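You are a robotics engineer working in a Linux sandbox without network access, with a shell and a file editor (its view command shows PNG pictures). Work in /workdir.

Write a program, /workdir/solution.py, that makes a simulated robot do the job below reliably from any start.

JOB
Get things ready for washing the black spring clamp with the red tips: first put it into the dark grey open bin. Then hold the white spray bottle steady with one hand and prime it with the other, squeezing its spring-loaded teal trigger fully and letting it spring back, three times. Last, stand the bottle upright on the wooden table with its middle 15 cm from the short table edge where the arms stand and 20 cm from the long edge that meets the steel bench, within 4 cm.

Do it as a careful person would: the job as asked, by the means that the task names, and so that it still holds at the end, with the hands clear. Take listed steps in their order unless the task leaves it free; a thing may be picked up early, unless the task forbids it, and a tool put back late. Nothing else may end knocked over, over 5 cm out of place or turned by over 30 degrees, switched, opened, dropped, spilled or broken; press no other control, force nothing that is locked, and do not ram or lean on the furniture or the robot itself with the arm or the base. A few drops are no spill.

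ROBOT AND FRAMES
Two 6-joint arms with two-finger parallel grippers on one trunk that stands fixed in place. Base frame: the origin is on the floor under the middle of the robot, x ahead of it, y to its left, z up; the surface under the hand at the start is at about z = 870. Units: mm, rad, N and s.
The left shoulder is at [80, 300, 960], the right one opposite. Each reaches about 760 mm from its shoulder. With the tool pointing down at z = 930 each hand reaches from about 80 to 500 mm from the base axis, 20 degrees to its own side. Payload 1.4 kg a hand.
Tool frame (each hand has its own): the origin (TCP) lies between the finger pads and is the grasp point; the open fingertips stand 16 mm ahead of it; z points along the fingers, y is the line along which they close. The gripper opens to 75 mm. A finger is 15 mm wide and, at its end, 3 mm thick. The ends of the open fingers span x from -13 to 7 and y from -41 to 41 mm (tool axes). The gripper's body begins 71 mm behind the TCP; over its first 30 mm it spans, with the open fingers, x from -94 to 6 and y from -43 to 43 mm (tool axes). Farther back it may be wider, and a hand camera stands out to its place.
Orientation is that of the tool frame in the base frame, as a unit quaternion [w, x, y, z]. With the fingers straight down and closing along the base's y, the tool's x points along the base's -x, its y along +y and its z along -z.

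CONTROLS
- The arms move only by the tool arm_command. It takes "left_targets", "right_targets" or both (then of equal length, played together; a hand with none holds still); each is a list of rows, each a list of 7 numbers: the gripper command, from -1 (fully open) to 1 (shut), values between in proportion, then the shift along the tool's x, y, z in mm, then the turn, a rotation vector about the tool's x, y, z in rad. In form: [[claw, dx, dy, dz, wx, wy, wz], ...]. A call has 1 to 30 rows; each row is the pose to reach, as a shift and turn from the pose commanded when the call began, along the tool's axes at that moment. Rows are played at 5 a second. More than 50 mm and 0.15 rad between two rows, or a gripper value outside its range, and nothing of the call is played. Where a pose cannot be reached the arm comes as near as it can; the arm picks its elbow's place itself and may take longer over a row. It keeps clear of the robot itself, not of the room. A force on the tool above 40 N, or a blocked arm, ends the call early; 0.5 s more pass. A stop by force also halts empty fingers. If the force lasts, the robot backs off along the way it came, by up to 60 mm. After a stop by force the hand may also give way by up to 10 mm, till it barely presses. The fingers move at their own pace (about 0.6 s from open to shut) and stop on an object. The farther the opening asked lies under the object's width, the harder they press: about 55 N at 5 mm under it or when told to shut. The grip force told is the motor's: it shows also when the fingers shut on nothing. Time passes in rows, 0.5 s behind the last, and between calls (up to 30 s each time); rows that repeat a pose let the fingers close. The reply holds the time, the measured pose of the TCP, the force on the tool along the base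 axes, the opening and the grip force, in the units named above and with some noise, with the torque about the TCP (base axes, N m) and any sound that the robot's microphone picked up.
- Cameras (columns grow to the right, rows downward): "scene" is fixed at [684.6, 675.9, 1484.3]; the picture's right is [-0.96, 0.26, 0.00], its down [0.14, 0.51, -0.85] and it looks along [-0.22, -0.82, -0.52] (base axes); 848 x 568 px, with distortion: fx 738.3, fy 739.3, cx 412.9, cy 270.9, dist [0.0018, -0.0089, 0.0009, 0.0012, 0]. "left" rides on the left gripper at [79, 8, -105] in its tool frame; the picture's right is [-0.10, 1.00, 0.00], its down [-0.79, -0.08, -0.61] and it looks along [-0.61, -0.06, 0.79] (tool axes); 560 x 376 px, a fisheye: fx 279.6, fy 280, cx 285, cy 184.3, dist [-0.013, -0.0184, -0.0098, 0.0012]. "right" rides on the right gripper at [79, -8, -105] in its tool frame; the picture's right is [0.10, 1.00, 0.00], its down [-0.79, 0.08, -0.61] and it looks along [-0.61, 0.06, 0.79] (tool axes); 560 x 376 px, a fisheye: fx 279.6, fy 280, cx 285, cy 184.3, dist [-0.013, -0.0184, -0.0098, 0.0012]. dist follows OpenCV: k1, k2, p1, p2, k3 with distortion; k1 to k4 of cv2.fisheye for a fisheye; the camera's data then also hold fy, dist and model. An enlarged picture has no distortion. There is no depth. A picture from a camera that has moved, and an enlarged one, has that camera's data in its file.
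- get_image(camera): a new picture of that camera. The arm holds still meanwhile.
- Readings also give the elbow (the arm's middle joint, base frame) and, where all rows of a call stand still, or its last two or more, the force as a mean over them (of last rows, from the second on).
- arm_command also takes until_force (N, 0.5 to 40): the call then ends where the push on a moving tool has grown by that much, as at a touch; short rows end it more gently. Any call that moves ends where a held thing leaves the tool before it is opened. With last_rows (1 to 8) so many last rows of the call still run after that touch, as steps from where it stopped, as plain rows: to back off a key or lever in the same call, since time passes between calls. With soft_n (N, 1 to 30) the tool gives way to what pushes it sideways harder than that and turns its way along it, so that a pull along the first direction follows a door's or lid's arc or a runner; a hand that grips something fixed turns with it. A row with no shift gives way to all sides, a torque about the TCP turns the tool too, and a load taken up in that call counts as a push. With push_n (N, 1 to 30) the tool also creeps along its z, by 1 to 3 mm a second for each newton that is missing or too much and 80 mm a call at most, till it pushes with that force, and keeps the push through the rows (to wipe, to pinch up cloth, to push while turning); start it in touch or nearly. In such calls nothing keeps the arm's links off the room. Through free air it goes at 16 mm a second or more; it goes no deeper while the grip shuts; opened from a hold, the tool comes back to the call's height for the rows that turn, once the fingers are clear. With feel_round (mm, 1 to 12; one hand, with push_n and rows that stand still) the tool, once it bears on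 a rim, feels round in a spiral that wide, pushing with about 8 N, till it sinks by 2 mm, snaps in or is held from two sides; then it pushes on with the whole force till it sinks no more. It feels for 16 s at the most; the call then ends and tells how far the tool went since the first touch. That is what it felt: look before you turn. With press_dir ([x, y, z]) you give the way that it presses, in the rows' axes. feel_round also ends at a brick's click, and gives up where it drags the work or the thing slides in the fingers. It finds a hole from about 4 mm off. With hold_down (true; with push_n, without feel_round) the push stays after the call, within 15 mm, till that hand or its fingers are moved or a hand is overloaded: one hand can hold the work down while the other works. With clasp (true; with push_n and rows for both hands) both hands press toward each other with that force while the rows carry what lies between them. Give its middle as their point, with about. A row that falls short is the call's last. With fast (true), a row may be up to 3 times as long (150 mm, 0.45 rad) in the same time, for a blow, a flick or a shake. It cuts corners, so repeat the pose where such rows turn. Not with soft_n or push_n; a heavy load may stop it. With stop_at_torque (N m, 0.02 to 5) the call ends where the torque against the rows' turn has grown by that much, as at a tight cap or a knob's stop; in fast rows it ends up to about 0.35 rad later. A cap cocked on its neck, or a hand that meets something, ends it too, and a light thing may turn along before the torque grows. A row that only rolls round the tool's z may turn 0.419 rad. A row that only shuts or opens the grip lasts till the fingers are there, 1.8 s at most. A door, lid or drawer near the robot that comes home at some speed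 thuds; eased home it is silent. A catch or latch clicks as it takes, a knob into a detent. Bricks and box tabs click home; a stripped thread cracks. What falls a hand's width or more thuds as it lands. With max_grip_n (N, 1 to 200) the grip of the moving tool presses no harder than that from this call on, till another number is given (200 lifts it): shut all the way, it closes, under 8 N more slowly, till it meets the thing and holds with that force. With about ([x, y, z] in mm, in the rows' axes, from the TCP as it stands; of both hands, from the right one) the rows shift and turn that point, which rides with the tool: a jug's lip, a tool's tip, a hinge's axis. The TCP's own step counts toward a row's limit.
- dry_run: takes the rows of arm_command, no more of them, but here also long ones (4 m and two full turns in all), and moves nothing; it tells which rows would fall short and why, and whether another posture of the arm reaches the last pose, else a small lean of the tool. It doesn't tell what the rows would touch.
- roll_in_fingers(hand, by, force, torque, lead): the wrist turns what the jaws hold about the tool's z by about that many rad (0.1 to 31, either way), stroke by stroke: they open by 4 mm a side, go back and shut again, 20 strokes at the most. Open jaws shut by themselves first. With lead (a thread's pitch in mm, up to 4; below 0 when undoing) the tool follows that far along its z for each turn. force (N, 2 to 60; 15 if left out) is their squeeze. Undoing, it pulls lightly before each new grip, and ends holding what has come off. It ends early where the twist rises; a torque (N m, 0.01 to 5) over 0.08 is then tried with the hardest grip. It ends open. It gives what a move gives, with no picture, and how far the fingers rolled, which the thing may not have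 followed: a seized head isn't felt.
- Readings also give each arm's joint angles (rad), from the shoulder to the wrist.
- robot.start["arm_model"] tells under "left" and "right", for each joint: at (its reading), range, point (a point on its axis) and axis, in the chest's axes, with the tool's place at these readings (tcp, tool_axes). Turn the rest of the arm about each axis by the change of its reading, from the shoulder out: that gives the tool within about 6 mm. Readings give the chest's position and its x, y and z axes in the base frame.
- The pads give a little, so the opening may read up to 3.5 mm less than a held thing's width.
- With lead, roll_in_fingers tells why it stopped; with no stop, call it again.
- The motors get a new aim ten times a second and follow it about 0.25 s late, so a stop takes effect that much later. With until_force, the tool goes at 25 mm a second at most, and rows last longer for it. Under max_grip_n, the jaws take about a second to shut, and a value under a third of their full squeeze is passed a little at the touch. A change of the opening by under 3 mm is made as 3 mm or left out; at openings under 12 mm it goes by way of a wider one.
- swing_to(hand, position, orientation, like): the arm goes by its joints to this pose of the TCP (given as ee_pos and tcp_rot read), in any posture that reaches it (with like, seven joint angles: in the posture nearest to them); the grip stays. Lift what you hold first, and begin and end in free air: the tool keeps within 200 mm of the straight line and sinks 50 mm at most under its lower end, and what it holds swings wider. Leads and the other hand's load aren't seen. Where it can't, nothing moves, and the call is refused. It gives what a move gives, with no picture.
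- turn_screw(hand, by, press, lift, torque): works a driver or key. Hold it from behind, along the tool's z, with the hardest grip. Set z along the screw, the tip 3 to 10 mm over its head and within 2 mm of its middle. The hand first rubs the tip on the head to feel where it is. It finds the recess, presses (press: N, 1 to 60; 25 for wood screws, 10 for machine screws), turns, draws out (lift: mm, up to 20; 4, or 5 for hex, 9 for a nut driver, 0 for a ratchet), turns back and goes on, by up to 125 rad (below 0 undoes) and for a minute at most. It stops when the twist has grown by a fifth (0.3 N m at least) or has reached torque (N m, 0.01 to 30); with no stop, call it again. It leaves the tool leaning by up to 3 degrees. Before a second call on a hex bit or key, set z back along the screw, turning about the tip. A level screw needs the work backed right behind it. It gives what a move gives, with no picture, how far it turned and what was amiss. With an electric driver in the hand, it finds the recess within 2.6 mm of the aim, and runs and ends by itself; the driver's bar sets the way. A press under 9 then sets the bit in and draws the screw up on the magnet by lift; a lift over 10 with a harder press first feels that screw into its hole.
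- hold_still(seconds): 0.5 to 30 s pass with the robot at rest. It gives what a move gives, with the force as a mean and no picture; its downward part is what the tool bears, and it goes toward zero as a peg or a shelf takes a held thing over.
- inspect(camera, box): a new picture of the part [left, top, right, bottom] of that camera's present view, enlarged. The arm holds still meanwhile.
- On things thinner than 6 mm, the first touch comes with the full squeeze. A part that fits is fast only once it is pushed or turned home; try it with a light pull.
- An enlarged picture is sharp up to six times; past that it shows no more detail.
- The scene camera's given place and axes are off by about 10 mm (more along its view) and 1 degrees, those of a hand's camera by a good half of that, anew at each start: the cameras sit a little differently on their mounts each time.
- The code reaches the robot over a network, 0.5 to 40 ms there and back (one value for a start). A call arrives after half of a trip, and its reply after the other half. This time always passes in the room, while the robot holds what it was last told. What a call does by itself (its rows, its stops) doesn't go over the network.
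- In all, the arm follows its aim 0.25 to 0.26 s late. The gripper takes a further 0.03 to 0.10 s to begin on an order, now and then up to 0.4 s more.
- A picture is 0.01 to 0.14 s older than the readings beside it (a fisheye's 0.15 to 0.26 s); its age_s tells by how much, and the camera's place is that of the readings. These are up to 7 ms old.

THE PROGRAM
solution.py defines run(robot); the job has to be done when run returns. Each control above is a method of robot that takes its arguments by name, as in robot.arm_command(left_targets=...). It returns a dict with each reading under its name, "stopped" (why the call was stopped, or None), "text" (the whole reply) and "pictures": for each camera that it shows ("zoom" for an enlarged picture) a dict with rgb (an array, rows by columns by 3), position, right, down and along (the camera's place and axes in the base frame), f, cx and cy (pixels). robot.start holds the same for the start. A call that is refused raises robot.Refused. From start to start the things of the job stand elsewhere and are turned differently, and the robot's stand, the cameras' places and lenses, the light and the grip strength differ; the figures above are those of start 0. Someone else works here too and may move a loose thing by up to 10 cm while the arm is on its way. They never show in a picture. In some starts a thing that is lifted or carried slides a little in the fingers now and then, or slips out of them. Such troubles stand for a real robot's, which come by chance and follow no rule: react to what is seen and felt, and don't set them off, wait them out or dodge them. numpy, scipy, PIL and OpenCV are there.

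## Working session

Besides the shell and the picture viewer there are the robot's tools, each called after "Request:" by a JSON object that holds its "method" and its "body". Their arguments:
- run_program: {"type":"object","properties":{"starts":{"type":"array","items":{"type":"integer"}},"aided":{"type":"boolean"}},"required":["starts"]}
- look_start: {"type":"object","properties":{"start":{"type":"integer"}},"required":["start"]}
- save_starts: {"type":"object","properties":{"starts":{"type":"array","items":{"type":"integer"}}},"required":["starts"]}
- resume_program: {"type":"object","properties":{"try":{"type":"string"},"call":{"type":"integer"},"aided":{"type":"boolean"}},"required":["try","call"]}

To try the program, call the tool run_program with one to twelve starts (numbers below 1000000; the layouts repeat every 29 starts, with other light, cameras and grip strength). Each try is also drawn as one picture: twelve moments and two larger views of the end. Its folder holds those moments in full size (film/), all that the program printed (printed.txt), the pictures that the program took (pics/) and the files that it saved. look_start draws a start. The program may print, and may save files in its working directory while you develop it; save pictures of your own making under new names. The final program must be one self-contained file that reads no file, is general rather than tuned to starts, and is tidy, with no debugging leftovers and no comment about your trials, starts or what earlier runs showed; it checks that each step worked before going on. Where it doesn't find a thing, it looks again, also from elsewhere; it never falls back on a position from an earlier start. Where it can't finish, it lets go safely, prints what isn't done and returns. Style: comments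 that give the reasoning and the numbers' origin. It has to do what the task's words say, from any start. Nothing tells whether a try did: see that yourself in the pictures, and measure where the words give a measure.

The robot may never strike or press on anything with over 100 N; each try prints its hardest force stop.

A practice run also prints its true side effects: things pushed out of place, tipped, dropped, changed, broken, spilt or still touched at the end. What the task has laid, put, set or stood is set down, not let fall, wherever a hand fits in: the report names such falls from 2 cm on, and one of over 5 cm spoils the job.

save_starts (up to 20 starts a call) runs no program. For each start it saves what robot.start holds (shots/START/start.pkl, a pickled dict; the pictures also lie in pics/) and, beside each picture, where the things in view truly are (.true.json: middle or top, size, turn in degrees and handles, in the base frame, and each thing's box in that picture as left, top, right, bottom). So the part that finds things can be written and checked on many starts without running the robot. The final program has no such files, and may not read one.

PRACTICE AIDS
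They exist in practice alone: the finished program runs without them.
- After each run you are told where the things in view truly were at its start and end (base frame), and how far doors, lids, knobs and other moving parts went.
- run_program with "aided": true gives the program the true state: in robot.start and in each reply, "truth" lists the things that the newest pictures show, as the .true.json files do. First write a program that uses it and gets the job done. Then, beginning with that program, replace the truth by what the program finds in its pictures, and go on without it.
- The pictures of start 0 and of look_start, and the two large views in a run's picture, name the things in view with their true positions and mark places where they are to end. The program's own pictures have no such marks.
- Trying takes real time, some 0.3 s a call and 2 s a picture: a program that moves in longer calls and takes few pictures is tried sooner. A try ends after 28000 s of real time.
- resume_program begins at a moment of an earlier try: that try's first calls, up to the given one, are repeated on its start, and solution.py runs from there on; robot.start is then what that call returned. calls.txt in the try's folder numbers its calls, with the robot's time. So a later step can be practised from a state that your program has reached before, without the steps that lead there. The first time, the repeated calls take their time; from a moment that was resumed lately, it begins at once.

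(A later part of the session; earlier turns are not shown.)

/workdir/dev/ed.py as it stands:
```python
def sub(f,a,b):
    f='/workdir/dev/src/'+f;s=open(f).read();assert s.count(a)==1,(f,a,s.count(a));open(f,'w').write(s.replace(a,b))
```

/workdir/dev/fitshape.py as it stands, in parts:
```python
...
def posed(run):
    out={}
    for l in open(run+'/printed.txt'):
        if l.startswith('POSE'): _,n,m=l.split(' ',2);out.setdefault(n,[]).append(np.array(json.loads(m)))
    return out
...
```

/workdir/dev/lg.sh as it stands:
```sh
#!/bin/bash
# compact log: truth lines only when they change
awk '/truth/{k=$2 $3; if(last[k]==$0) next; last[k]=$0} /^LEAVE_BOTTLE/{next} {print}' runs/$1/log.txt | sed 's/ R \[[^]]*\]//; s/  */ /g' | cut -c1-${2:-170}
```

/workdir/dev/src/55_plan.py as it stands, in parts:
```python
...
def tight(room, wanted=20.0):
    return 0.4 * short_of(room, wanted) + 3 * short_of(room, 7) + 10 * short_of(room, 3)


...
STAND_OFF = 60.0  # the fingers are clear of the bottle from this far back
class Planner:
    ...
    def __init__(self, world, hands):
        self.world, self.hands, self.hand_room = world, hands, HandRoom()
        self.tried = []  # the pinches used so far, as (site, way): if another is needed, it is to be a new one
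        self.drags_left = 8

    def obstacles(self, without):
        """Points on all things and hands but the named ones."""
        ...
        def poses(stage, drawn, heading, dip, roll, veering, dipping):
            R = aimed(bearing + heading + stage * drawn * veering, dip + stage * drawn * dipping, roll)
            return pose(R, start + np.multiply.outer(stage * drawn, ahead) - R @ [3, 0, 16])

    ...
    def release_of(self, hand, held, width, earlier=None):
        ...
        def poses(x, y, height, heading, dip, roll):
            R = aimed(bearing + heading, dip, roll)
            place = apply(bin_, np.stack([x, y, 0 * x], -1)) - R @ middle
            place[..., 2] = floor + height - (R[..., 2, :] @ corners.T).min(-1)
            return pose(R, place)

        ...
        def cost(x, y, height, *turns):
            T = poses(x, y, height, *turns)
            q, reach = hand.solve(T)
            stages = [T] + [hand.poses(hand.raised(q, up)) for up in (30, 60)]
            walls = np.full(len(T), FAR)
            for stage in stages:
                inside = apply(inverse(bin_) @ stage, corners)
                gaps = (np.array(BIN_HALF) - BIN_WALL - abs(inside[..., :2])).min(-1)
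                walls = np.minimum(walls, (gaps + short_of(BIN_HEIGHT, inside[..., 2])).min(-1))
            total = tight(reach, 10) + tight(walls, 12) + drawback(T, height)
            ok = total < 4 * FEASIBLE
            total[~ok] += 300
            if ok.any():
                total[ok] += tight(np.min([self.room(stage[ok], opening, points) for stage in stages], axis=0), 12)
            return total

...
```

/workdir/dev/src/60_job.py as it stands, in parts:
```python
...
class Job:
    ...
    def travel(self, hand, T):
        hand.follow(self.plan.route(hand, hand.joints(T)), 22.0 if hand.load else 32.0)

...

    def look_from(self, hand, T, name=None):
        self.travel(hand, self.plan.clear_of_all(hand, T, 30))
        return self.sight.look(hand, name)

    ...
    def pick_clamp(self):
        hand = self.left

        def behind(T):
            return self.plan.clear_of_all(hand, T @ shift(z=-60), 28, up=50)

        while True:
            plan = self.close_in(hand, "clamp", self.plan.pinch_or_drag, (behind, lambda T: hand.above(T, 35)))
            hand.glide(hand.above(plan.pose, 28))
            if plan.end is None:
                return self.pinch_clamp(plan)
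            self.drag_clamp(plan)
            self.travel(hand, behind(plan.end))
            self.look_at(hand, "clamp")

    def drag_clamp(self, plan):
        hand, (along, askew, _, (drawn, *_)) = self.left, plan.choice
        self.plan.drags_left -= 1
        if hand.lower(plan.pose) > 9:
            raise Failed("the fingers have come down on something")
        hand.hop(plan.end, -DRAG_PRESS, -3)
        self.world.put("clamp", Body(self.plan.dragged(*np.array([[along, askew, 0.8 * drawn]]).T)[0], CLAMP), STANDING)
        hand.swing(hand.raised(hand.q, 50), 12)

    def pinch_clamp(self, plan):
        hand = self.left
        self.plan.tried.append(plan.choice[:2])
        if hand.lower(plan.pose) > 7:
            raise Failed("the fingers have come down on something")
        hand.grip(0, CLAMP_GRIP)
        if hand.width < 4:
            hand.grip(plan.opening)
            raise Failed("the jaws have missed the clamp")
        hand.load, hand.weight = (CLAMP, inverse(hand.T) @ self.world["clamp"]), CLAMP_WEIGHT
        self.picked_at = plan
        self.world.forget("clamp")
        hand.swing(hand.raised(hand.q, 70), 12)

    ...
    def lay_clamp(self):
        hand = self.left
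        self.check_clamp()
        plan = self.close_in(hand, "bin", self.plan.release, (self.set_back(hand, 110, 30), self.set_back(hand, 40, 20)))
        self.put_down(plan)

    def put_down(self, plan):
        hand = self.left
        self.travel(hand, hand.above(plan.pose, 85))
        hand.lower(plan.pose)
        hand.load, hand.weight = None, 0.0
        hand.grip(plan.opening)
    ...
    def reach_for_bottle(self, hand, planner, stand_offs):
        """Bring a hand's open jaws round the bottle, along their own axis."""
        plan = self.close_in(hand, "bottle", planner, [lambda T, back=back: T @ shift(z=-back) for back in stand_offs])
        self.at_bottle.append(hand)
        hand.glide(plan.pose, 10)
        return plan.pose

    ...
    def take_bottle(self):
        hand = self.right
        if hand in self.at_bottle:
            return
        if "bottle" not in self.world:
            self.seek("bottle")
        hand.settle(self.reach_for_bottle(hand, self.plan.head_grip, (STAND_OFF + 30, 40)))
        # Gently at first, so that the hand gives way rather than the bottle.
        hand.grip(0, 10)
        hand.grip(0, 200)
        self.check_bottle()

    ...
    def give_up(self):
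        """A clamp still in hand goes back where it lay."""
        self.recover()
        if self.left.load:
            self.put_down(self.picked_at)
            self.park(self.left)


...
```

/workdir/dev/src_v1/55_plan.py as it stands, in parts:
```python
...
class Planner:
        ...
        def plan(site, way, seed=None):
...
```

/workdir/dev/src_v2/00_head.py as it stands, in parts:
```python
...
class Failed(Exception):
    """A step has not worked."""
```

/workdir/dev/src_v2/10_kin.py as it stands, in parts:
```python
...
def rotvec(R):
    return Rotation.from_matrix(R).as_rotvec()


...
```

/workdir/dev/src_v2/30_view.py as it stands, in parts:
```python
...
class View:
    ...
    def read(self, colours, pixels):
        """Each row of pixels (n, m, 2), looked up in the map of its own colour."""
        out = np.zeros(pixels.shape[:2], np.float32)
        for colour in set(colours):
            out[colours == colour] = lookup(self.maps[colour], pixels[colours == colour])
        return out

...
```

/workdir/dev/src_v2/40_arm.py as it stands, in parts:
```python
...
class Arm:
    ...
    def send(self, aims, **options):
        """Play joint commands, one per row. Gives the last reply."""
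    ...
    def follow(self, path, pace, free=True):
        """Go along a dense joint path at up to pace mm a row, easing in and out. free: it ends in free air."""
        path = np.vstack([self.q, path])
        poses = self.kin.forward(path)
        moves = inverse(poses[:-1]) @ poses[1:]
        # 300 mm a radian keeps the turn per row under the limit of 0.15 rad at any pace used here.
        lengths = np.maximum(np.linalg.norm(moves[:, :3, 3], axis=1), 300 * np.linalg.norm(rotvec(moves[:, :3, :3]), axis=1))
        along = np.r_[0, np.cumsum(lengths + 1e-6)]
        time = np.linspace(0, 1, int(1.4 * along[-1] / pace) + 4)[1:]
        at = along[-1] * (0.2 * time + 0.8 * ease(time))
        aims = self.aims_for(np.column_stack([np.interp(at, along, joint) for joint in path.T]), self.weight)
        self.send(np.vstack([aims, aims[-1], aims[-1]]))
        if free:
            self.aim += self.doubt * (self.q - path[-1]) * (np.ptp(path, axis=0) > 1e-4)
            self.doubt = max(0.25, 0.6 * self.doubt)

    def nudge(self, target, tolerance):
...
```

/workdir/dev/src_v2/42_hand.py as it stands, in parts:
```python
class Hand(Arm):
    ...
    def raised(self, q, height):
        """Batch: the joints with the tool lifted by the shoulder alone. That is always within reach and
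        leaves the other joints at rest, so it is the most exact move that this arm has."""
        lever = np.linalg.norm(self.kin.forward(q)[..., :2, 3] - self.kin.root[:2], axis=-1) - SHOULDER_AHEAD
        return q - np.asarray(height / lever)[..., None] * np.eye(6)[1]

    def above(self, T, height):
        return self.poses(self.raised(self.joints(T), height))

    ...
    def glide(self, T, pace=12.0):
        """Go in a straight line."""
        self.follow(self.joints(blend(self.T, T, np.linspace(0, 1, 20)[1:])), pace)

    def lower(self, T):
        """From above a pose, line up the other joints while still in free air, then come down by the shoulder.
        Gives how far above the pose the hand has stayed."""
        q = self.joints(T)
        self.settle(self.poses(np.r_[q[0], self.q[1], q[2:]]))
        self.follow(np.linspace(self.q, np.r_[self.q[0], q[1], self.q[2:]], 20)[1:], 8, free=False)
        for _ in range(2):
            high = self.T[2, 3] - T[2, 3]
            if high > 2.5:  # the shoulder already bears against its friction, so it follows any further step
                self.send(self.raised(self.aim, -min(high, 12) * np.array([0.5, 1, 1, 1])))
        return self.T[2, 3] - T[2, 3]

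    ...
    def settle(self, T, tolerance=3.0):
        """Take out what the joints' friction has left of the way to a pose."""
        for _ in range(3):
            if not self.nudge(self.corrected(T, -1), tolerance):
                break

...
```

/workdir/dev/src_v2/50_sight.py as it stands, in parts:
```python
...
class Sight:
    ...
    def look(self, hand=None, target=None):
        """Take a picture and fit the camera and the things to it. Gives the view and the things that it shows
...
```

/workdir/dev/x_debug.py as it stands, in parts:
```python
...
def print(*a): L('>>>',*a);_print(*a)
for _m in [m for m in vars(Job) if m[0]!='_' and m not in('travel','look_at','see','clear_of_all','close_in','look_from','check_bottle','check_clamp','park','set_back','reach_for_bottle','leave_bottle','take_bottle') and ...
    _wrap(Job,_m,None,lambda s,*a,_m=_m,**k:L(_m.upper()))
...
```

```bash
cd /workdir; cat dev/src/30_view.py dev/src/35_world.py dev/src/36_table.py dev/src/37_mount.py
```

```text
# ---------------------------------------------------------------- pictures

def ramp(value, zero, one):
    return np.clip((value - zero) / (one - zero), 0, 1).astype(np.float32)


def camera_pose(picture):
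    """The camera's pose as the robot tells it: x right, y down, z along the view."""
    axes = np.column_stack([picture["right"], picture["down"], picture["along"]])
    return pose(Rotation.from_matrix(axes).as_matrix(), picture["position"])


def lookup(image, pixels):
    """Bilinear samples of an image at pixels (n, m, 2); 0 outside."""
    pixels = np.clip(pixels, -9, 9999).astype(np.float32)
    return cv2.remap(image, pixels[..., 0], pixels[..., 1], cv2.INTER_LINEAR)


class View:
    """A picture from a camera that rides on a body whose pose is being estimated."""

    def __init__(self, picture, carrier, mount, wood=None):
        """wood: the table's colour in this camera's earlier pictures, for when too little of it shows."""
        self.picture, self.carrier, self.mount, self.wood = picture, carrier, mount, wood
        self.rgb = cv2.GaussianBlur(picture["rgb"].astype(np.float32), (0, 0), 0.7)
        self.f = picture["f"]
        self.maps = self.colour_maps()

    @property
    def camera(self):
        return self.carrier.T @ self.mount

    @property
    def eye(self):
        return self.camera[:3, 3]

    def project(self, points, camera=None):
        """Pixels of base-frame points, and whether they lie within the picture."""
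        camera = self.camera if camera is None else camera
        p = self.picture
        x, y, z = np.moveaxis((points - camera[:3, 3]) @ camera[:3, :3], -1, 0)
        if p.get("model") == "fisheye":
            r = np.hypot(x, y) + 1e-9
            angle = np.arctan2(r, z)
            valid = angle < 1.0  # the lens's image circle
            scale = angle * np.polyval([*p["dist"][::-1], 1], angle ** 2) / r
            x, y = x * scale, y * scale
        else:
            valid = z > 1
            x, y = x / np.maximum(z, 1), y / np.maximum(z, 1)
            if p.get("dist") is not None:
                k1, k2, p1, p2, k3 = p["dist"]
                r2 = np.minimum(x * x + y * y, 1.5)
                scale = 1 + r2 * (k1 + r2 * (k2 + r2 * k3))
                x, y = (x * scale + 2 * p1 * x * y + p2 * (r2 + 2 * x * x),
                        y * scale + p1 * (r2 + 2 * y * y) + 2 * p2 * x * y)
        u, v = p["f"] * x + p["cx"], p.get("fy", p["f"]) * y + p["cy"]
        rows, columns = self.rgb.shape[:2]
        return np.stack([u, v], -1), valid & (u > 1) & (v > 1) & (u < columns - 2) & (v < rows - 2)

    def colour_maps(self):
        """How much each pixel looks like each colour, 0 to 1. Light and colour cast vary, so darkness
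        and paleness are judged against the table top in the same picture."""
        r, g, b = np.moveaxis(self.rgb, -1, 0)
        warmth, redness = (r - b) / (r + b + 10), (r - g) / (r + g + 10)
        grid = box(np.arange(480, 900, 8), np.arange(-400, 500, 8), [TABLE_Z])
        pixels, seen = self.project(grid)
        rows, columns = pixels[seen, 1].astype(int), pixels[seen, 0].astype(int)
        woody = ((warmth > 0.1) & (redness > 0) & (redness < 0.24) & (r > 60))[rows, columns]
        samples = self.rgb[rows[woody], columns[woody]]
        # Dark things look brown in the light from the table, so only the brighter samples count.
        samples = samples[samples[:, 1] > 0.7 * np.percentile(np.r_[0, samples[:, 1]], 92)]
        if len(samples) > (30 if self.wood is None else 150):
            self.wood = np.median(samples, axis=0)
        wood = (160.0, 130.0, 100.0) if self.wood is None else self.wood
        bright = g / wood[1]
        tan = (r / wood[0] - 0.6 * b / wood[2]) / 0.4  # 1 on the table, 0.6 in its shadows, 0.2 on grey
        pale = (r / wood[0] - b / wood[2]) / (r / wood[0] + b / wood[2] + 0.05)  # 0 on the table
        red = ramp(redness, 0.25, 0.42)
        teal = ramp(-redness, 0.06, 0.22) * ramp(abs(g - b) / (g + b + 10), 0.25, 0.15)
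        return {"red": red, "teal": teal,
                "dark": ramp(tan, 0.52, 0.26) * ramp(bright, 0.75, 0.55) * (1 - red) * (1 - teal),
                "white": ramp(pale, -0.07, -0.15) * ramp(bright, 0.5, 0.7) * (1 - teal),
                "wood": ramp(pale, -0.16, -0.09) * ramp(bright, 0.4, 0.6) * (1 - red)}

    def read(self, colours, pixels):
        """Each row of pixels (n, m, 2), looked up in the map of its own colour."""
        out = np.zeros(pixels.shape[:2], np.float32)
        for colour in set(colours):
            out[colours == colour] = lookup(self.maps[colour], pixels[colours == colour])
        return out

    def edges(self, points, normals, colours, reach):
        """Look up to reach pixels either way along each normal for the place where the colour ends.
        Gives the offset (mm), the step's height (0: none found) and the size of a pixel (mm)."""
        pixel = np.linalg.norm(points - self.eye, axis=1) / self.f
        steps = np.arange(-reach - 3, reach + 4)
        pixels, seen = self.project(points[:, None] + (pixel[:, None] * steps)[..., None] * normals[:, None])
        profile = self.read(colours, pixels)
        n = 2 * reach + 1
        drop = sum(profile[:, k:k + n] - profile[:, 6 - k:6 - k + n] for k in range(3)) / 3
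        drop *= seen[:, :n] & seen[:, 6:]
        best = np.argmax(drop * (1 - 0.4 * (steps[3:-3] / (reach + 1)) ** 2), axis=1)
        row = np.arange(len(points))
        # The colour maps' thresholds would bias the place: take the middle of the raw change instead.
        change = np.linalg.norm(np.diff(lookup(self.rgb, pixels), axis=1), axis=2) ** 2
        window = best[:, None] + np.arange(1, 5)
        weight = change[row[:, None], window] + 1e-6
        place = np.sum(weight * (steps[window] + 0.5), 1) / weight.sum(1)
        return place * pixel, np.where(drop[row, best] > 0.3, drop[row, best], 0), pixel


# ---------------------------------------------------------------- what stands where

def spread(mm, degrees):
    """Covariance of a pose from its sigmas along and about the base's x, y, z."""
    return np.diag(np.r_[np.broadcast_to(mm, 3), np.radians(np.broadcast_to(degrees, 3))] ** 2)


STANDING = spread((30, 30, 0.2), (0.1, 0.1, 15))


class Body:
    def __init__(self, T, shape=None):
        self.T, self.shape = T, shape


class World:
    """Poses of the things, the scene camera and the hands, with their joint covariance.

    No camera's pose is told well enough to work by (the hands' are several degrees off), but the things'
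    shapes are known and they stand on a level table. So each picture is used to fit the camera and the
    things to each other: the models' outlines are pulled onto the colour edges, as in a Kalman filter."""

    def __init__(self):
        self.bodies, self.cov = {}, np.zeros((0, 0))
        self.screens = []  # the robot's parts, which hide things: (shape, body, pose on that body)

    def __getitem__(self, name):
        return self.bodies[name].T

    def __contains__(self, name):
        return name in self.bodies

    def slot(self, name):
        return 6 * list(self.bodies).index(name) + np.arange(6)

    def forget(self, name):
        if name in self:
            keep = np.setdiff1d(np.arange(len(self.cov)), self.slot(name))
            self.cov = self.cov[np.ix_(keep, keep)]
            del self.bodies[name]

    def put(self, name, body, cov):
        self.forget(name)
        self.bodies[name] = body
        self.cov = np.pad(self.cov, (0, 6))
        self.cov[-6:, -6:] = cov

    def loosen(self, name, cov):
        self.cov[np.ix_(self.slot(name), self.slot(name))] += cov

    def things(self):
        return [name for name, body in self.bodies.items() if body.shape is not None]

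    def snapshot(self):
        return {name: (body, body.T) for name, body in self.bodies.items()}, self.cov.copy()

    def restore(self, snapshot):
        self.bodies, self.cov = {name: body for name, (body, _) in snapshot[0].items()}, snapshot[1].copy()
        for body, T in snapshot[0].values():
            body.T = T

    def first_hit(self, eye, points, solids):
        """Range and colour of what the rays meet first. Any ray through the robot is unreadable."""
        depth, colour = np.full(len(points), np.inf), np.full(len(points), "", "U5")
        rays = points - eye
        rays /= np.linalg.norm(rays, axis=1, keepdims=True)
        for shape, T in solids:
            near = np.flatnonzero(np.linalg.norm(np.cross(rays, apply(T, shape.middle) - eye), axis=1) < shape.radius)
            if len(near):
                d, c = shape.cast(T, eye, points[near])
                d[np.isfinite(d) & (c == "robot")] = 0
                closer = d < depth[near]
                depth[near[closer]], colour[near[closer]] = d[closer], c[closer]
        return depth, colour

    def solids(self):
        things = [(self.bodies[name].shape, self[name]) for name in self.things()]
        return things + [(shape, body.T @ T) for shape, body, T in self.screens]

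    def contour(self, view, name):
        """The part of a thing's outline that should show as a colour edge in this view."""
        body, eye = self.bodies[name], view.eye
        pixel = np.linalg.norm(apply(body.T, body.shape.middle) - eye) / view.f
        points, normals, colours = body.shape.outline(body.T, eye, np.clip(2 * pixel, 2.0, 5.0))
        seen = view.project(points)[1]
        points, normals, colours = points[seen], normals[seen], colours[seen]
        solids = self.solids()
        outside = self.first_hit(eye, points + 2.5 * normals, solids)[1]
        depth, inside = self.first_hit(eye, points - 0.5 * normals, solids)
        own = body.shape.cast(body.T, eye, points - 0.5 * normals)[0]
        keep = (inside == colours) & (own <= depth) & (outside != colours) & (outside != "robot")
        return points[keep], normals[keep], colours[keep]

    def fit(self, view, names, reaches=(8, 6, 4, 3, 3)):
        """Update all poses from the named things' edges in one picture."""
        prior = np.linalg.inv(self.cov)
        moved = np.zeros(len(prior))
        carrier = self.slot(next(n for n, b in self.bodies.items() if b is view.carrier))
        information = prior
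        for reach in reaches:
            rows = []
            for name in names:
                points, normals, colours = self.contour(view, name)
                if len(points) < 6:
                    continue
                offset, height, pixel = view.edges(points, normals, colours, reach)
                J = np.zeros((len(points), len(prior)))
                for slot, T, sign in ((self.slot(name), self[name], 1), (carrier, view.carrier.T, -1)):
                    J[:, slot] = sign * np.c_[normals, np.cross(points - T[:3, 3], normals)]
                # Neighbouring samples share their errors: a thing counts as 30 samples at the most.
                sigma = np.hypot(0.6 * pixel, 0.5)
                weight = height / sigma ** 2 * min(0.5, 30 / len(points))
                rows.append(np.c_[offset, weight, np.maximum(sigma, 0.3 * reach * pixel), J])
            if not rows:
                break
            rows = np.vstack(rows)
            offset, weight, scale, J = rows[:, 0], rows[:, 1], rows[:, 2], rows[:, 3:]
            step = np.zeros(len(prior))
            for widen in (2, 1, 1):
                w = weight / (1 + ((offset - J @ step) / (widen * scale)) ** 2) ** 1.5
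                information = prior + J.T @ (w[:, None] * J)
                step = np.linalg.solve(information, J.T @ (w * offset) - prior @ moved)
            moved += step
            for body, change in zip(self.bodies.values(), step.reshape(-1, 6)):
                body.T = pose(from_rotvec(change[3:]) @ body.T[:3, :3], body.T[:3, 3] + change[:3])
        self.cov = np.linalg.inv(information)

    def align(self, view, names, side):
        """Turn a hand's camera, as far as its pose is in doubt, till the outlines of the named things lie
        roughly on their colours. This brings them within the reach of fit."""
        parts = [self.contour(view, name) for name in names]
        parts = [[column[::1 + len(part[0]) // 50] for column in part] for part in parts if len(part[0]) > 10]
        if not parts:
            return
        points, normals, colours = (np.concatenate(column) for column in zip(*parts))
        pixel = np.linalg.norm(points - view.eye, axis=1, keepdims=True) / view.f
        # A shift of the camera looks much like a turn, the more so the nearer the things are.
        place, angle = self.cov.diagonal()[self.slot(side)].reshape(2, 3).max(1)
        degrees = np.clip(2 * np.degrees(np.sqrt(angle + place / np.median(pixel * view.f) ** 2)), 2.25, 8)
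        maps = {colour: cv2.GaussianBlur(view.maps[colour], (0, 0), 2.0) for colour in set(colours)}
        swings = np.radians(0.75 * np.arange(-(degrees // 0.75), degrees // 0.75 + 1))
        turns = box(swings, swings, np.radians(np.linspace(-0.7, 0.7, 7) * degrees))
        camera, score = view.camera, -0.1 * np.sum(turns ** 2, 1) / np.radians(degrees) ** 2 * len(points) * 0.3
        for sign in (1, -1):
            local = apply(inverse(camera), points - sign * 4 * pixel * normals) @ from_rotvec(turns)
            pixels, seen = view.project(local, np.eye(4))
            for colour in maps:
                score += sign * np.sum((lookup(maps[colour], pixels[:, colours == colour]) - 0.5) * seen[:, colours == colour], 1)
        view.carrier.T = camera @ pose(from_rotvec(turns[score.argmax()]), (0, 0, 0)) @ inverse(view.mount)

    def support(self, view, name):
        """Share of a thing's visible outline that lies on a matching edge, and that outline's length in
        samples. The colours count alike, so that the small red or teal parts have their say."""
        points, normals, colours = self.contour(view, name)
        if len(points) < 6:
            return 0.0, len(points)
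        offset, height, pixel = view.edges(points, normals, colours, 4)
        good = (height > 0) & (abs(offset) < np.maximum(1.5 * pixel, 2.0))
        # The same colour on both sides, as of the bottle before a white wall, says little either way.
        across = points[:, None] + np.multiply.outer(pixel, (-3, 3))[..., None] * normals[:, None]
        say = np.where(~good & (view.read(colours, view.project(across)[0]).min(1) > 0.5), 0.3, 1)
        groups = [colours == colour for colour in set(colours)]
        shares = [good[g].sum() / say[g].sum() for g in groups]
        return np.average(shares, weights=[min(say[g].sum(), 15) for g in groups]), len(points)

    def search(self, view, shape, key, period, area):
        """Likely poses of a shape standing in area (x0, x1, y0, y1), best first: a grid over place and
        turn, scored by the right colour just inside the outline and not just outside it. key is a point
        of the shape and its colour, to skip hopeless places; period is the turn that leaves it alike."""
        eye, found = view.eye, []
        rows, columns = view.rgb.shape[:2]
        # Where other things or the robot cover the picture, there is no evidence either way.
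        covered = np.zeros((rows, columns), np.uint8)
        for other, T in self.solids():
            for corners in other.corners:
                pixels, seen = view.project(apply(T, corners))
                if seen.any() and np.all(abs(pixels) < 4000):
                    cv2.fillConvexPoly(covered, cv2.convexHull(pixels.astype(np.int32)), 1)
        free = 1 - cv2.dilate(covered, np.ones((3, 3), np.uint8)).astype(np.float32)
        pixel = np.linalg.norm(np.array([area[0], (area[2] + area[3]) / 2, TABLE_Z]) - eye) / view.f
        maps = {c: cv2.GaussianBlur((view.maps[c] - 0.5) * free, (0, 0), 1.5 / pixel) for c in set(shape.colours)}
        tile, step = 120.0, 6.0
        offsets = box(*[np.arange(step / 2 - tile / 2, tile / 2, step)] * 2, [0])
        for centre in box(np.arange(area[0] + tile / 2, area[1] + tile / 2, tile),
                          np.arange(area[2] + tile / 2, area[3] + tile / 2, tile), [TABLE_Z]):
            for yaw in np.arange(0, period - 0.01, np.radians(9)):
                T = pose(turn(2, yaw), centre)
                pixels, seen = view.project(apply(T, key[0]) + offsets)
                likely = offsets[seen & (lookup(maps[key[1]], pixels[None])[0] > -0.2)]
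                if not len(likely):
                    continue
                points, normals, colours = shape.outline(T, eye, shape.radius / 10)
                depth, outside = shape.cast(T, eye, points + 4 * normals)
                rim = np.isinf(depth) | (outside != colours)
                rim &= shape.cast(T, eye, points - 0.5 * normals)[1] == colours
                scores, weights = [], []
                for colour in set(colours[rim]):
                    X, N = points[rim & (colours == colour)], normals[rim & (colours == colour)]
                    inner, outer = (lookup(maps[colour], view.project(likely[:, None] + X + d * N)[0]) for d in (-3.5, 4))
                    # A wrong colour inside refutes a pose; the same colour outside may be a neighbour.
                    scores.append(np.mean(inner + np.minimum(inner, 0) - outer, 1))
                    weights.append(min(len(X), 12))
                if scores:
                    score = np.average(scores, axis=0, weights=weights)
                    found.append((score.max(), pose(T[:3, :3], centre + likely[score.argmax()])))
        distinct = []
        for score, T in sorted(found, key=lambda pair: -pair[0]):
            if score > 0.15 and all(gap(T, U)[0] > 15 or abs(wrap(yaw_of(T) - yaw_of(U), period)) > 0.4 for U in distinct):
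                distinct.append(T)
                if len(distinct) == 4:
                    break
        return distinct

    def crowded(self, name):
        """Whether a thing's pose puts it into another thing, which means that it was mistaken."""
        corners = np.vstack(self.bodies[name].shape.corners)
        core = apply(self[name], 0.7 * corners + 0.3 * corners.mean(0))
        return any(Shape([("", np.vstack(self.bodies[other].shape.corners))]).distance(self[other], core, 5).min() < -4
                   for other in self.things() if other != name and {name, other} != {"clamp", "bin"})

    def adopt(self, view, name, shape, candidates, cov=STANDING):
        """Fit each candidate pose and keep the best, if its outline is really there."""
        self.forget(name)
        before, best, best_score = self.snapshot(), None, 0.0
        enough = 0.75 if shape is BLOCK else 0.5  # any dark patch is a little like a block
        for T in candidates:
            self.put(name, Body(T, shape), cov)
            self.fit(view, [name], (8, 6, 6, 4, 3, 3))
            share, count = self.support(view, name)
            if share > enough and count >= 20 and share * count ** 0.3 > best_score and not self.crowded(name):
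                best, best_score = self.snapshot(), share * count ** 0.3
            self.restore(before)
        if best:
            self.restore(best)
        return best is not None


# How each thing is looked for: shape, a telltale point with its colour, and its turn of symmetry.
# In this order the big and plain things come first and explain what they hide of the others.
THINGS = {"bottle": (BOTTLE, ((0, 0, 216), "teal"), 2 * np.pi),
          "bin": (BIN, ((0, 0, 40), "dark"), np.pi),
          "tub": (TUB, ((0, 0, 25), "red"), np.pi),
          "block1": (BLOCK, ((0, 0, 30), "dark"), 2 * np.pi),
          "block2": (BLOCK, ((0, 0, 30), "dark"), 2 * np.pi),
          "clamp": (CLAMP, ((0, 53, 14), "red"), 2 * np.pi)}
WORK_AREA = (440, 920, -480, 480)  # all that the arms can get near



def table_corner(world, view):
    """Pose of the table's corner between the short edge and the bench edge (x and y point onto the table)
    in a picture from above it, and how clear the fainter of the two edges is, 0 to 1."""
    cell, thickness, found = 2.0, 18.0, []
    xs, ys = np.arange(340, 900, cell), np.arange(-640, 60, cell)

    def mean(image, axis, first, last):
        """Mean of the cells from first to last mm further along an axis."""
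        steps = np.arange(round(first / cell), round(last / cell) + 1)
        return np.mean([np.roll(image, -step, axis) for step in steps], axis=0)

    for yaw in np.radians(np.arange(-4, 4.1, 1)):  # the robot stands about square to the table
        grid = box(xs, ys, [TABLE_Z]) @ turn(2, yaw).T
        pixels, seen = view.project(grid)
        seen[seen] = np.isinf(world.first_hit(view.eye, grid[seen], world.solids())[0])
        pixels, seen = pixels.reshape(len(xs), -1, 2), seen.reshape(len(xs), -1)
        light, wood = np.log(lookup(view.rgb[..., 1], pixels) + 10), lookup(view.maps["wood"], pixels) * seen
        drops = [ramp(mean(light, axis, 2, 4) - mean(light, axis, -4, -2), 0.04, 0.5) * (mean(seen, axis, -6, 6) == 1)
                 for axis in (0, 1)]
        # At the short edge it gets darker twice: onto the board's side, and under the board.
        height = view.eye[2] - TABLE_Z
        lower = np.round((xs - (xs - view.eye[0]) * thickness / (height + thickness) - xs[0]) / cell).astype(int)
        short = mean(wood, 0, 4, 60) * (drops[0] + drops[0][np.maximum(lower, 0)]) / 2
        # Beyond the bench edge no wood follows, as it does beyond the slots in the top.
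        long = mean(wood, 1, 4, 30) * mean(seen - wood, 1, -60, -10) * drops[1]
        short, long = mean(short, 1, 0, 240), mean(long, 0, 0, 240)
        i, j = np.unravel_index(np.argmax((short + long)[:-130, :-130]), short.shape - np.array(130))
        found.append((short[i, j] + long[i, j], min(short[i, j], long[i, j]), pose(turn(2, yaw), grid[i * len(ys) + j])))
    _, clarity, corner = max(found, key=lambda entry: entry[0])
    return corner, clarity


def red_in_bin(world, view):
    """Whether something red shows through the bin's opening. The clamp's tips are 15 by 16 mm."""
    cell = 1.5
    opening = box(*[np.arange(BIN_WALL + 3 - half, half - BIN_WALL - 3, cell) for half in BIN_HALF], [BIN_HEIGHT])
    pixels, seen = view.project(apply(world["bin"], opening))
    return np.sum((lookup(view.maps["red"], pixels[None])[0] > 0.5) & seen) * cell ** 2 > 30


def true_mount(picture, mount):
    """Where a hand's camera really sits, from the open fingers' outline in its picture, and the share of
    that outline which was found. The told place is off by about 5 mm, too much for the trigger."""
    camera = Body(mount)
    view = View(picture, camera, np.eye(4))
    fingers = Shape([("robot", part) for part in finger_parts(FULL_OPENING, range(len(FINGER)), blade=3)])
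    # The fingers' own grey, from spots that lie on them wherever the camera sits.
    spots = [(x, side * y, z) for side in (-1, 1) for x, y, z in ((3, 52, -45), (3, 50, -35), (3, 54, -50), (0, 45, -30))]
    grey = np.median(lookup(view.rgb, view.project(np.array(spots, float))[0][None])[0], axis=0)
    r, g, b = np.moveaxis(view.rgb, -1, 0)
    warmer = (r - b) / (r + b + 10) - (grey[0] - grey[2]) / (grey[0] + grey[2] + 10)
    view.maps["robot"] = ramp(g / grey[1], 2.1, 1.4) * ramp(warmer, 0.24, 0.12)
    prior, moved = np.linalg.inv(spread((5, 3.5, 5), 0.5)), np.zeros(6)
    for reach in (26, 22, 18, 14, 10, 8, 6, 4, 3, 3):
        points, normals, colours = fingers.outline(np.eye(4), view.eye, 1.5)
        keep = np.isinf(fingers.cast(np.eye(4), view.eye, points + 1.2 * normals)[0])
        keep &= np.where(points[:, 0] > -10, points[:, 2] > -60, points[:, 2] > -30)  # the rest is hidden
        points, normals = points[keep], normals[keep]
        offset, height, _ = view.edges(points, normals, colours[keep], reach)
        J = -np.c_[normals, np.cross(points - view.eye, normals)]
        weight = 0.6 * height / (1 + (offset / max(0.5, 0.16 * reach)) ** 2) ** 1.5
        step = np.linalg.solve(prior + J.T @ (weight[:, None] * J), J.T @ (weight * offset) - prior @ moved)
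        moved += step
        camera.T = pose(from_rotvec(step[3:]) @ camera.T[:3, :3], camera.T[:3, 3] + step[:3])
    return camera.T, np.mean((height > 0) & (abs(offset) < 0.7))
```

```bash
cd /workdir; dev/lg.sh 034_start26 200 | sed -n '/PINCH_CLAMP/,/PRIME_BOTTLE/p'; cat dev/t_plan.py | head -60
```

```text
PINCH_CLAMP
 l #16 move 28 [718 332 890|149 52 172] miss [0. 0. 2.2] [ 0.2 -0.6 -0.3] F [-2. -0. 2.] w 69.1
 truth spring clamp [[692.0, 336.0, 879.0], -128.0, 0]
 l #18 grip [ 0. 40.] w 45.7 gf 32.4 shift [ 0.2 -0.4 -0.5] [-0.2 -0.3 -0. ]
 truth spring clamp [[694.0, 337.0, 940.0], -128.0, 4]
 l #19 move 62 [722 332 948|145 55 167] miss [-2.1 0.3 -8.1] [ 0.1 1.7 -0. ] F [ 0. 0. -2.] w 45.7
LAY_CLAMP
 load 6 0.57 [-2.4 -2.3 0.9] [-0.8 -0.4 -1.3] w 45.7 [704 345 933|-127 3 4]
 release 3 fall 49 [729 83 944|162 73 -174] [19. 0. 26.] [-4. 17. -2.]
 truth spring clamp [[603.0, 126.0, 1001.0], -127.0, 26]
 l #21 move 234 [628 126 1011|160 77 -177] miss [ 1.2 -0.8 6.8] [-0.2 -1.3 0.1] F [-6. 2. 0.] w 45.7
 load 7 0.58 [ 0.4 0.7 -1.9] [1.7 1.2 2.6] w 45.7 [616 134 987|-125 1 24]
 look 8 left bin bo 67/374 bi 100/221 tu 95/58 bl? 100/12 bl 72/32 err [ 3. 0.6 12.3] [-1.1 -2.9 2.1] [703 76 870|53 0 -0]
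 release 8 fall 34 [731 79 928|145 65 169] [20. 0. 20.] [-4. 25. 5.]
 truth spring clamp [[668.0, 105.0, 1000.0], -129.0, 18]
 l #24 move 69 [693 97 1014|140 70 164] miss [-0.1 1.5 5.1] [-0.1 -0.7 -0. ] F [-6. 2. -2.] w 45.7
 load 9 0.55 [ 0.3 -2.9 0.2] [ 1.1 -0.5 -2.9] w 45.7 [680 106 991|-129 7 16]
 look 10 left bin bo 67/347 bi 98/186 tu 95/77 err [ 4.3 -0.8 11.6] [-0.7 -2.6 2.2] [705 70 870|53 -0 -0]
 release 8 fall 34 [733 76 928|146 65 167] [19. 0. 19.] [-1. 24. 6.]
PUT_DOWN
 truth spring clamp [[706.0, 85.0, 1004.0], -126.0, 22]
 l #27 move 44 [732 78 1019|138 72 159] miss [-1.1 0.5 5.5] [-0. -0.3 -0.1] F [-5. 2. -1.] w 45.7
 truth spring clamp [[712.0, 81.0, 942.0], -126.0, 19]
 l #28 move 63 [739 74 956|144 69 165] miss [ 6.9 -3.4 30. ] [-1.3 -3.6 0.5] F [-7. 4. 2.] w 45.4
 truth spring clamp [[715.0, 79.0, 941.0], -126.0, 20]
 truth spring clamp [[717.0, 78.0, 939.0], -126.0, 22]
 truth spring clamp [[720.0, 83.0, 883.0], -118.0, 0]
 l #31 grip [58.] w 57.2 gf 0.0 shift [ -6.9 2.2 -22.7] [ 1.2 3.2 -0.1]
 l #32 move 106 [733 76 1037|137 74 157] miss [-0.4 0. -3.7] [0.3 1. 0. ] F [ 0. -0. -1.] w 57.2
CLAMP_IS_IN_BIN
 look 11 scene None bo 93/75 bi 100/90 tu 98/44 bl 100/32 
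 red True
PRIME_BOTTLE
exec(open('/workdir/dev/lib.py').read())
class Fake:
    def __init__(s,st): s.start=st
def setq(h,q): h.q=np.array(q);h.read=h.kin.forward(q)
def setup(s,cache={}):
    if not cache:
        r=Fake(start(0));cache['h']=Hand(r,'left'),Hand(r,'right');cache['P']=Planner(None,cache['h'])
    L,R=cache['h'];P=cache['P'];W=P.world=World();tr=truth(s)
    for n in THINGS: W.put(n,Body(tr[n],THINGS[n][0]),STANDING)
    for h,y in((L,300),(R,-300)): h.load=None;h.width=75;setq(h,h.solve(pose(aimed(0,1.3),[410,y,1030]))[0])
    return L,R,P,W,tr
deg=lambda a:np.degrees(a).round().astype(int)
if __name__=='__main__':
  for s in map(int,sys.argv[2:]):
    L,R,P,W,tr=setup(s);o=f'{s:2d} '
    if 'c' in sys.argv[1]:
        t=time.time();c,T,op,ch=P.pinch(L);o+=f'pinch {c:.0f} site{ch[0]} {deg(ch[2])} reach {L.solve(T)[1]:.0f} room {P.room(T[None],op,P.obstacles(L,["clamp"]))[0]:.0f} {time.time()-t:.1f}s | '
        G=inverse(T)@W['clamp'];W.forget('clamp');L.load=(CLAMP,G)
        t=time.time();c,T,f,ch=P.release(L,op-14);o+=f'rel {c:.0f} fall {f:.0f} h {ch[2]:.0f} {deg(ch[3:])} reach {L.solve(T)[1]:.0f} room {P.room(T[None],op-14,P.obstacles(L))[0]:.0f} {time.time()-t:.1f}s | ';L.load=None
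    if 'b' in sys.argv[1]:
        W.forget('clamp');t=time.time();c,T,ch=P.head_grip(R);o+=f'grip {c:.0f} {deg(ch[:2])} {ch[2]:.0f} reach {R.solve(T)[1]:.0f} {time.time()-t:.1f}s | '
        setq(R,R.solve(T)[0]);R.width=22;R.load=(BOTTLE,inverse(pose(aimed(np.pi,ch[1]),[ch[2],0,254])@shift(5,0,-5)));W.forget('bottle');goal=apply(tr['table'],np.array([150,200,0.]))
        t=time.time();c,S,dip=P.priming_spot(R,L,tr['table'],goal);o+=f'spot {c:.0f} {(S-tr["table"])[:2,3].round()} {deg(wrap(yaw_of(S)-np.pi))} dip {deg(dip)} {time.time()-t:.1f}s last {deg(wrap(yaw_of(P.last_spot(R,tr["table"],goal))-np.pi))}'
    print(o,flush=True)
```

```bash
cd /workdir; cp -r dev/src dev/src_v3; cat > /tmp/e1.py <<'EOF'
exec(open('/workdir/dev/ed.py').read())
# pacing by joints as well, and wait for the arm to come to rest
sub('40_arm.py','''        # 300 mm a radian keeps the turn per row under the limit of 0.15 rad at any pace used here.
        lengths = np.maximum(np.linalg.norm(moves[:, :3, 3], axis=1), 300 * np.linalg.norm(rotvec(moves[:, :3, :3]), axis=1))
''','''        # 300 mm a radian keeps the turn per row under the limit of 0.15 rad at any pace used here. It goes for
        # the joints too: near full stretch they turn far for a short way.
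        turns = np.c_[np.linalg.norm(rotvec(moves[:, :3, :3]), axis=1), abs(np.diff(path, axis=0))]
        lengths = np.maximum(np.linalg.norm(moves[:, :3, 3], axis=1), 300 * turns.max(1))
''')
sub('40_arm.py','''        if free:
            self.aim +=''','''        if free:
            if gap(self.read, poses[-1])[0] > 15:  # more than friction accounts for: it may still be on its way
                self.send(np.tile(self.aim, (6, 1)))
            self.aim +=''')
sub('42_hand.py','''            if high > 2.5:  # the shoulder already bears against its friction, so it follows any further step
                self.send(self.raised(self.aim, -min(high, 12) * np.array([0.5, 1, 1, 1])))
''','''            # The shoulder already bears against its friction, so it follows any further step. That friction does
            # not leave it over 14 mm high, though: then the hand has come down on something.
            if 2.5 < high < 14:
                self.send(self.raised(self.aim, -high * np.array([0.5, 1, 1, 1])))
''')
sub('55_plan.py','''        self.drags_left = 8
''','''        self.drags_left = 8
        self.wall_margin = 4.0  # for the error in how the clamp sits in the jaws
''')
sub('55_plan.py','tight(walls, 12)','tight(walls - self.wall_margin, 12)')
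sub('60_job.py','''    def look_from(self, hand, T, name=None):''','''    def check_unmoved(self, hand, name):
        """A last look before acting on a thing, since it may have been moved while the hand was on its way."""
        planned = self.world[name]
        if name not in self.sight.look(hand, name)[1]:
            self.sight.look(None, name)
        if gap(planned, self.world[name])[0] > 12:
            raise Failed(f"the {name} has been moved")

    def look_from(self, hand, T, name=None):''')
sub('60_job.py','''            hand.glide(hand.above(plan.pose, 28))
            if plan.end is None:
''','''            hand.glide(hand.above(plan.pose, 28))
            high = hand.lower(plan.pose)
            self.check_unmoved(hand, "clamp")
            if high > (7 if plan.end is None else 9):
                self.plan.tried.append(plan.choice[:2])
                raise Failed("the fingers have come down on something")
            if plan.end is None:
''')
sub('60_job.py','''        if hand.lower(plan.pose) > 9:
            raise Failed("the fingers have come down on something")
''','')
sub('60_job.py','''        if hand.lower(plan.pose) > 7:
            raise Failed("the fingers have come down on something")
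''','')
sub('60_job.py','''        self.put_down(plan)

    def put_down(self, plan):
        hand = self.left
        self.travel(hand, hand.above(plan.pose, 85))
        hand.lower(plan.pose)
        hand.load''','''        high = self.bring_down(plan)
        self.check_unmoved(hand, "bin")
        if high > 12 and self.plan.wall_margin < 12:
            self.plan.wall_margin += 4
            raise Failed("the clamp has come down on the bin's rim")
        self.let_go(plan)

    def bring_down(self, plan):
        self.travel(self.left, self.left.above(plan.pose, 85))
        return self.left.lower(plan.pose)

    def let_go(self, plan):
        hand = self.left
        hand.load''')
sub('60_job.py','''            self.put_down(self.picked_at)
''','''            self.bring_down(self.picked_at)
            self.let_go(self.picked_at)
''')
sub('60_job.py','''        hand.settle(self.reach_for_bottle(hand, self.plan.head_grip, (STAND_OFF + 30, 40)))
''','''        hand.settle(self.reach_for_bottle(hand, self.plan.head_grip, (STAND_OFF + 30, 40)))
        self.check_unmoved(hand, "bottle")
''')
EOF
python3 /tmp/e1.py; sed -i "s/'take_bottle') and/'take_bottle','check_unmoved','bring_down') and/" dev/x_debug.py; dev/build.sh
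cat > dev/res.py <<'EOF'
# summary of a run's folders: python3 dev/res.py 035
import sys,glob,re,os
for d in sorted(glob.glob('/workdir/runs/%s_start*'%sys.argv[1]),key=lambda d:int(d.split('start')[-1])):
    print(os.path.basename(d),sorted(os.listdir(d))[:0],end=' ')
    p=open(d+'/printed.txt').read()
    print(p[-600:].replace('\n',' | '))
EOF
ls runs/034_start26; cat runs/034_start26/printed.txt | tail -5
```

```text
built
calls.txt
film
film.png
joints.txt
log.txt
ov01.jpg
ov02.jpg
ov03.jpg
ov04.jpg
ov05.jpg
ov06.jpg
ov07.jpg
ov08.jpg
ov09.jpg
ov10.jpg
ov11.jpg
ov12.jpg
ov13.jpg
ov14.jpg
ov15.jpg
ov16.jpg
ov17.jpg
ov18.jpg
ov19.jpg
ov20.jpg
ov21.jpg
pics
printed.txt
solution.py
Done: the clamp is in the bin, and the bottle is primed and stands in its place.
```

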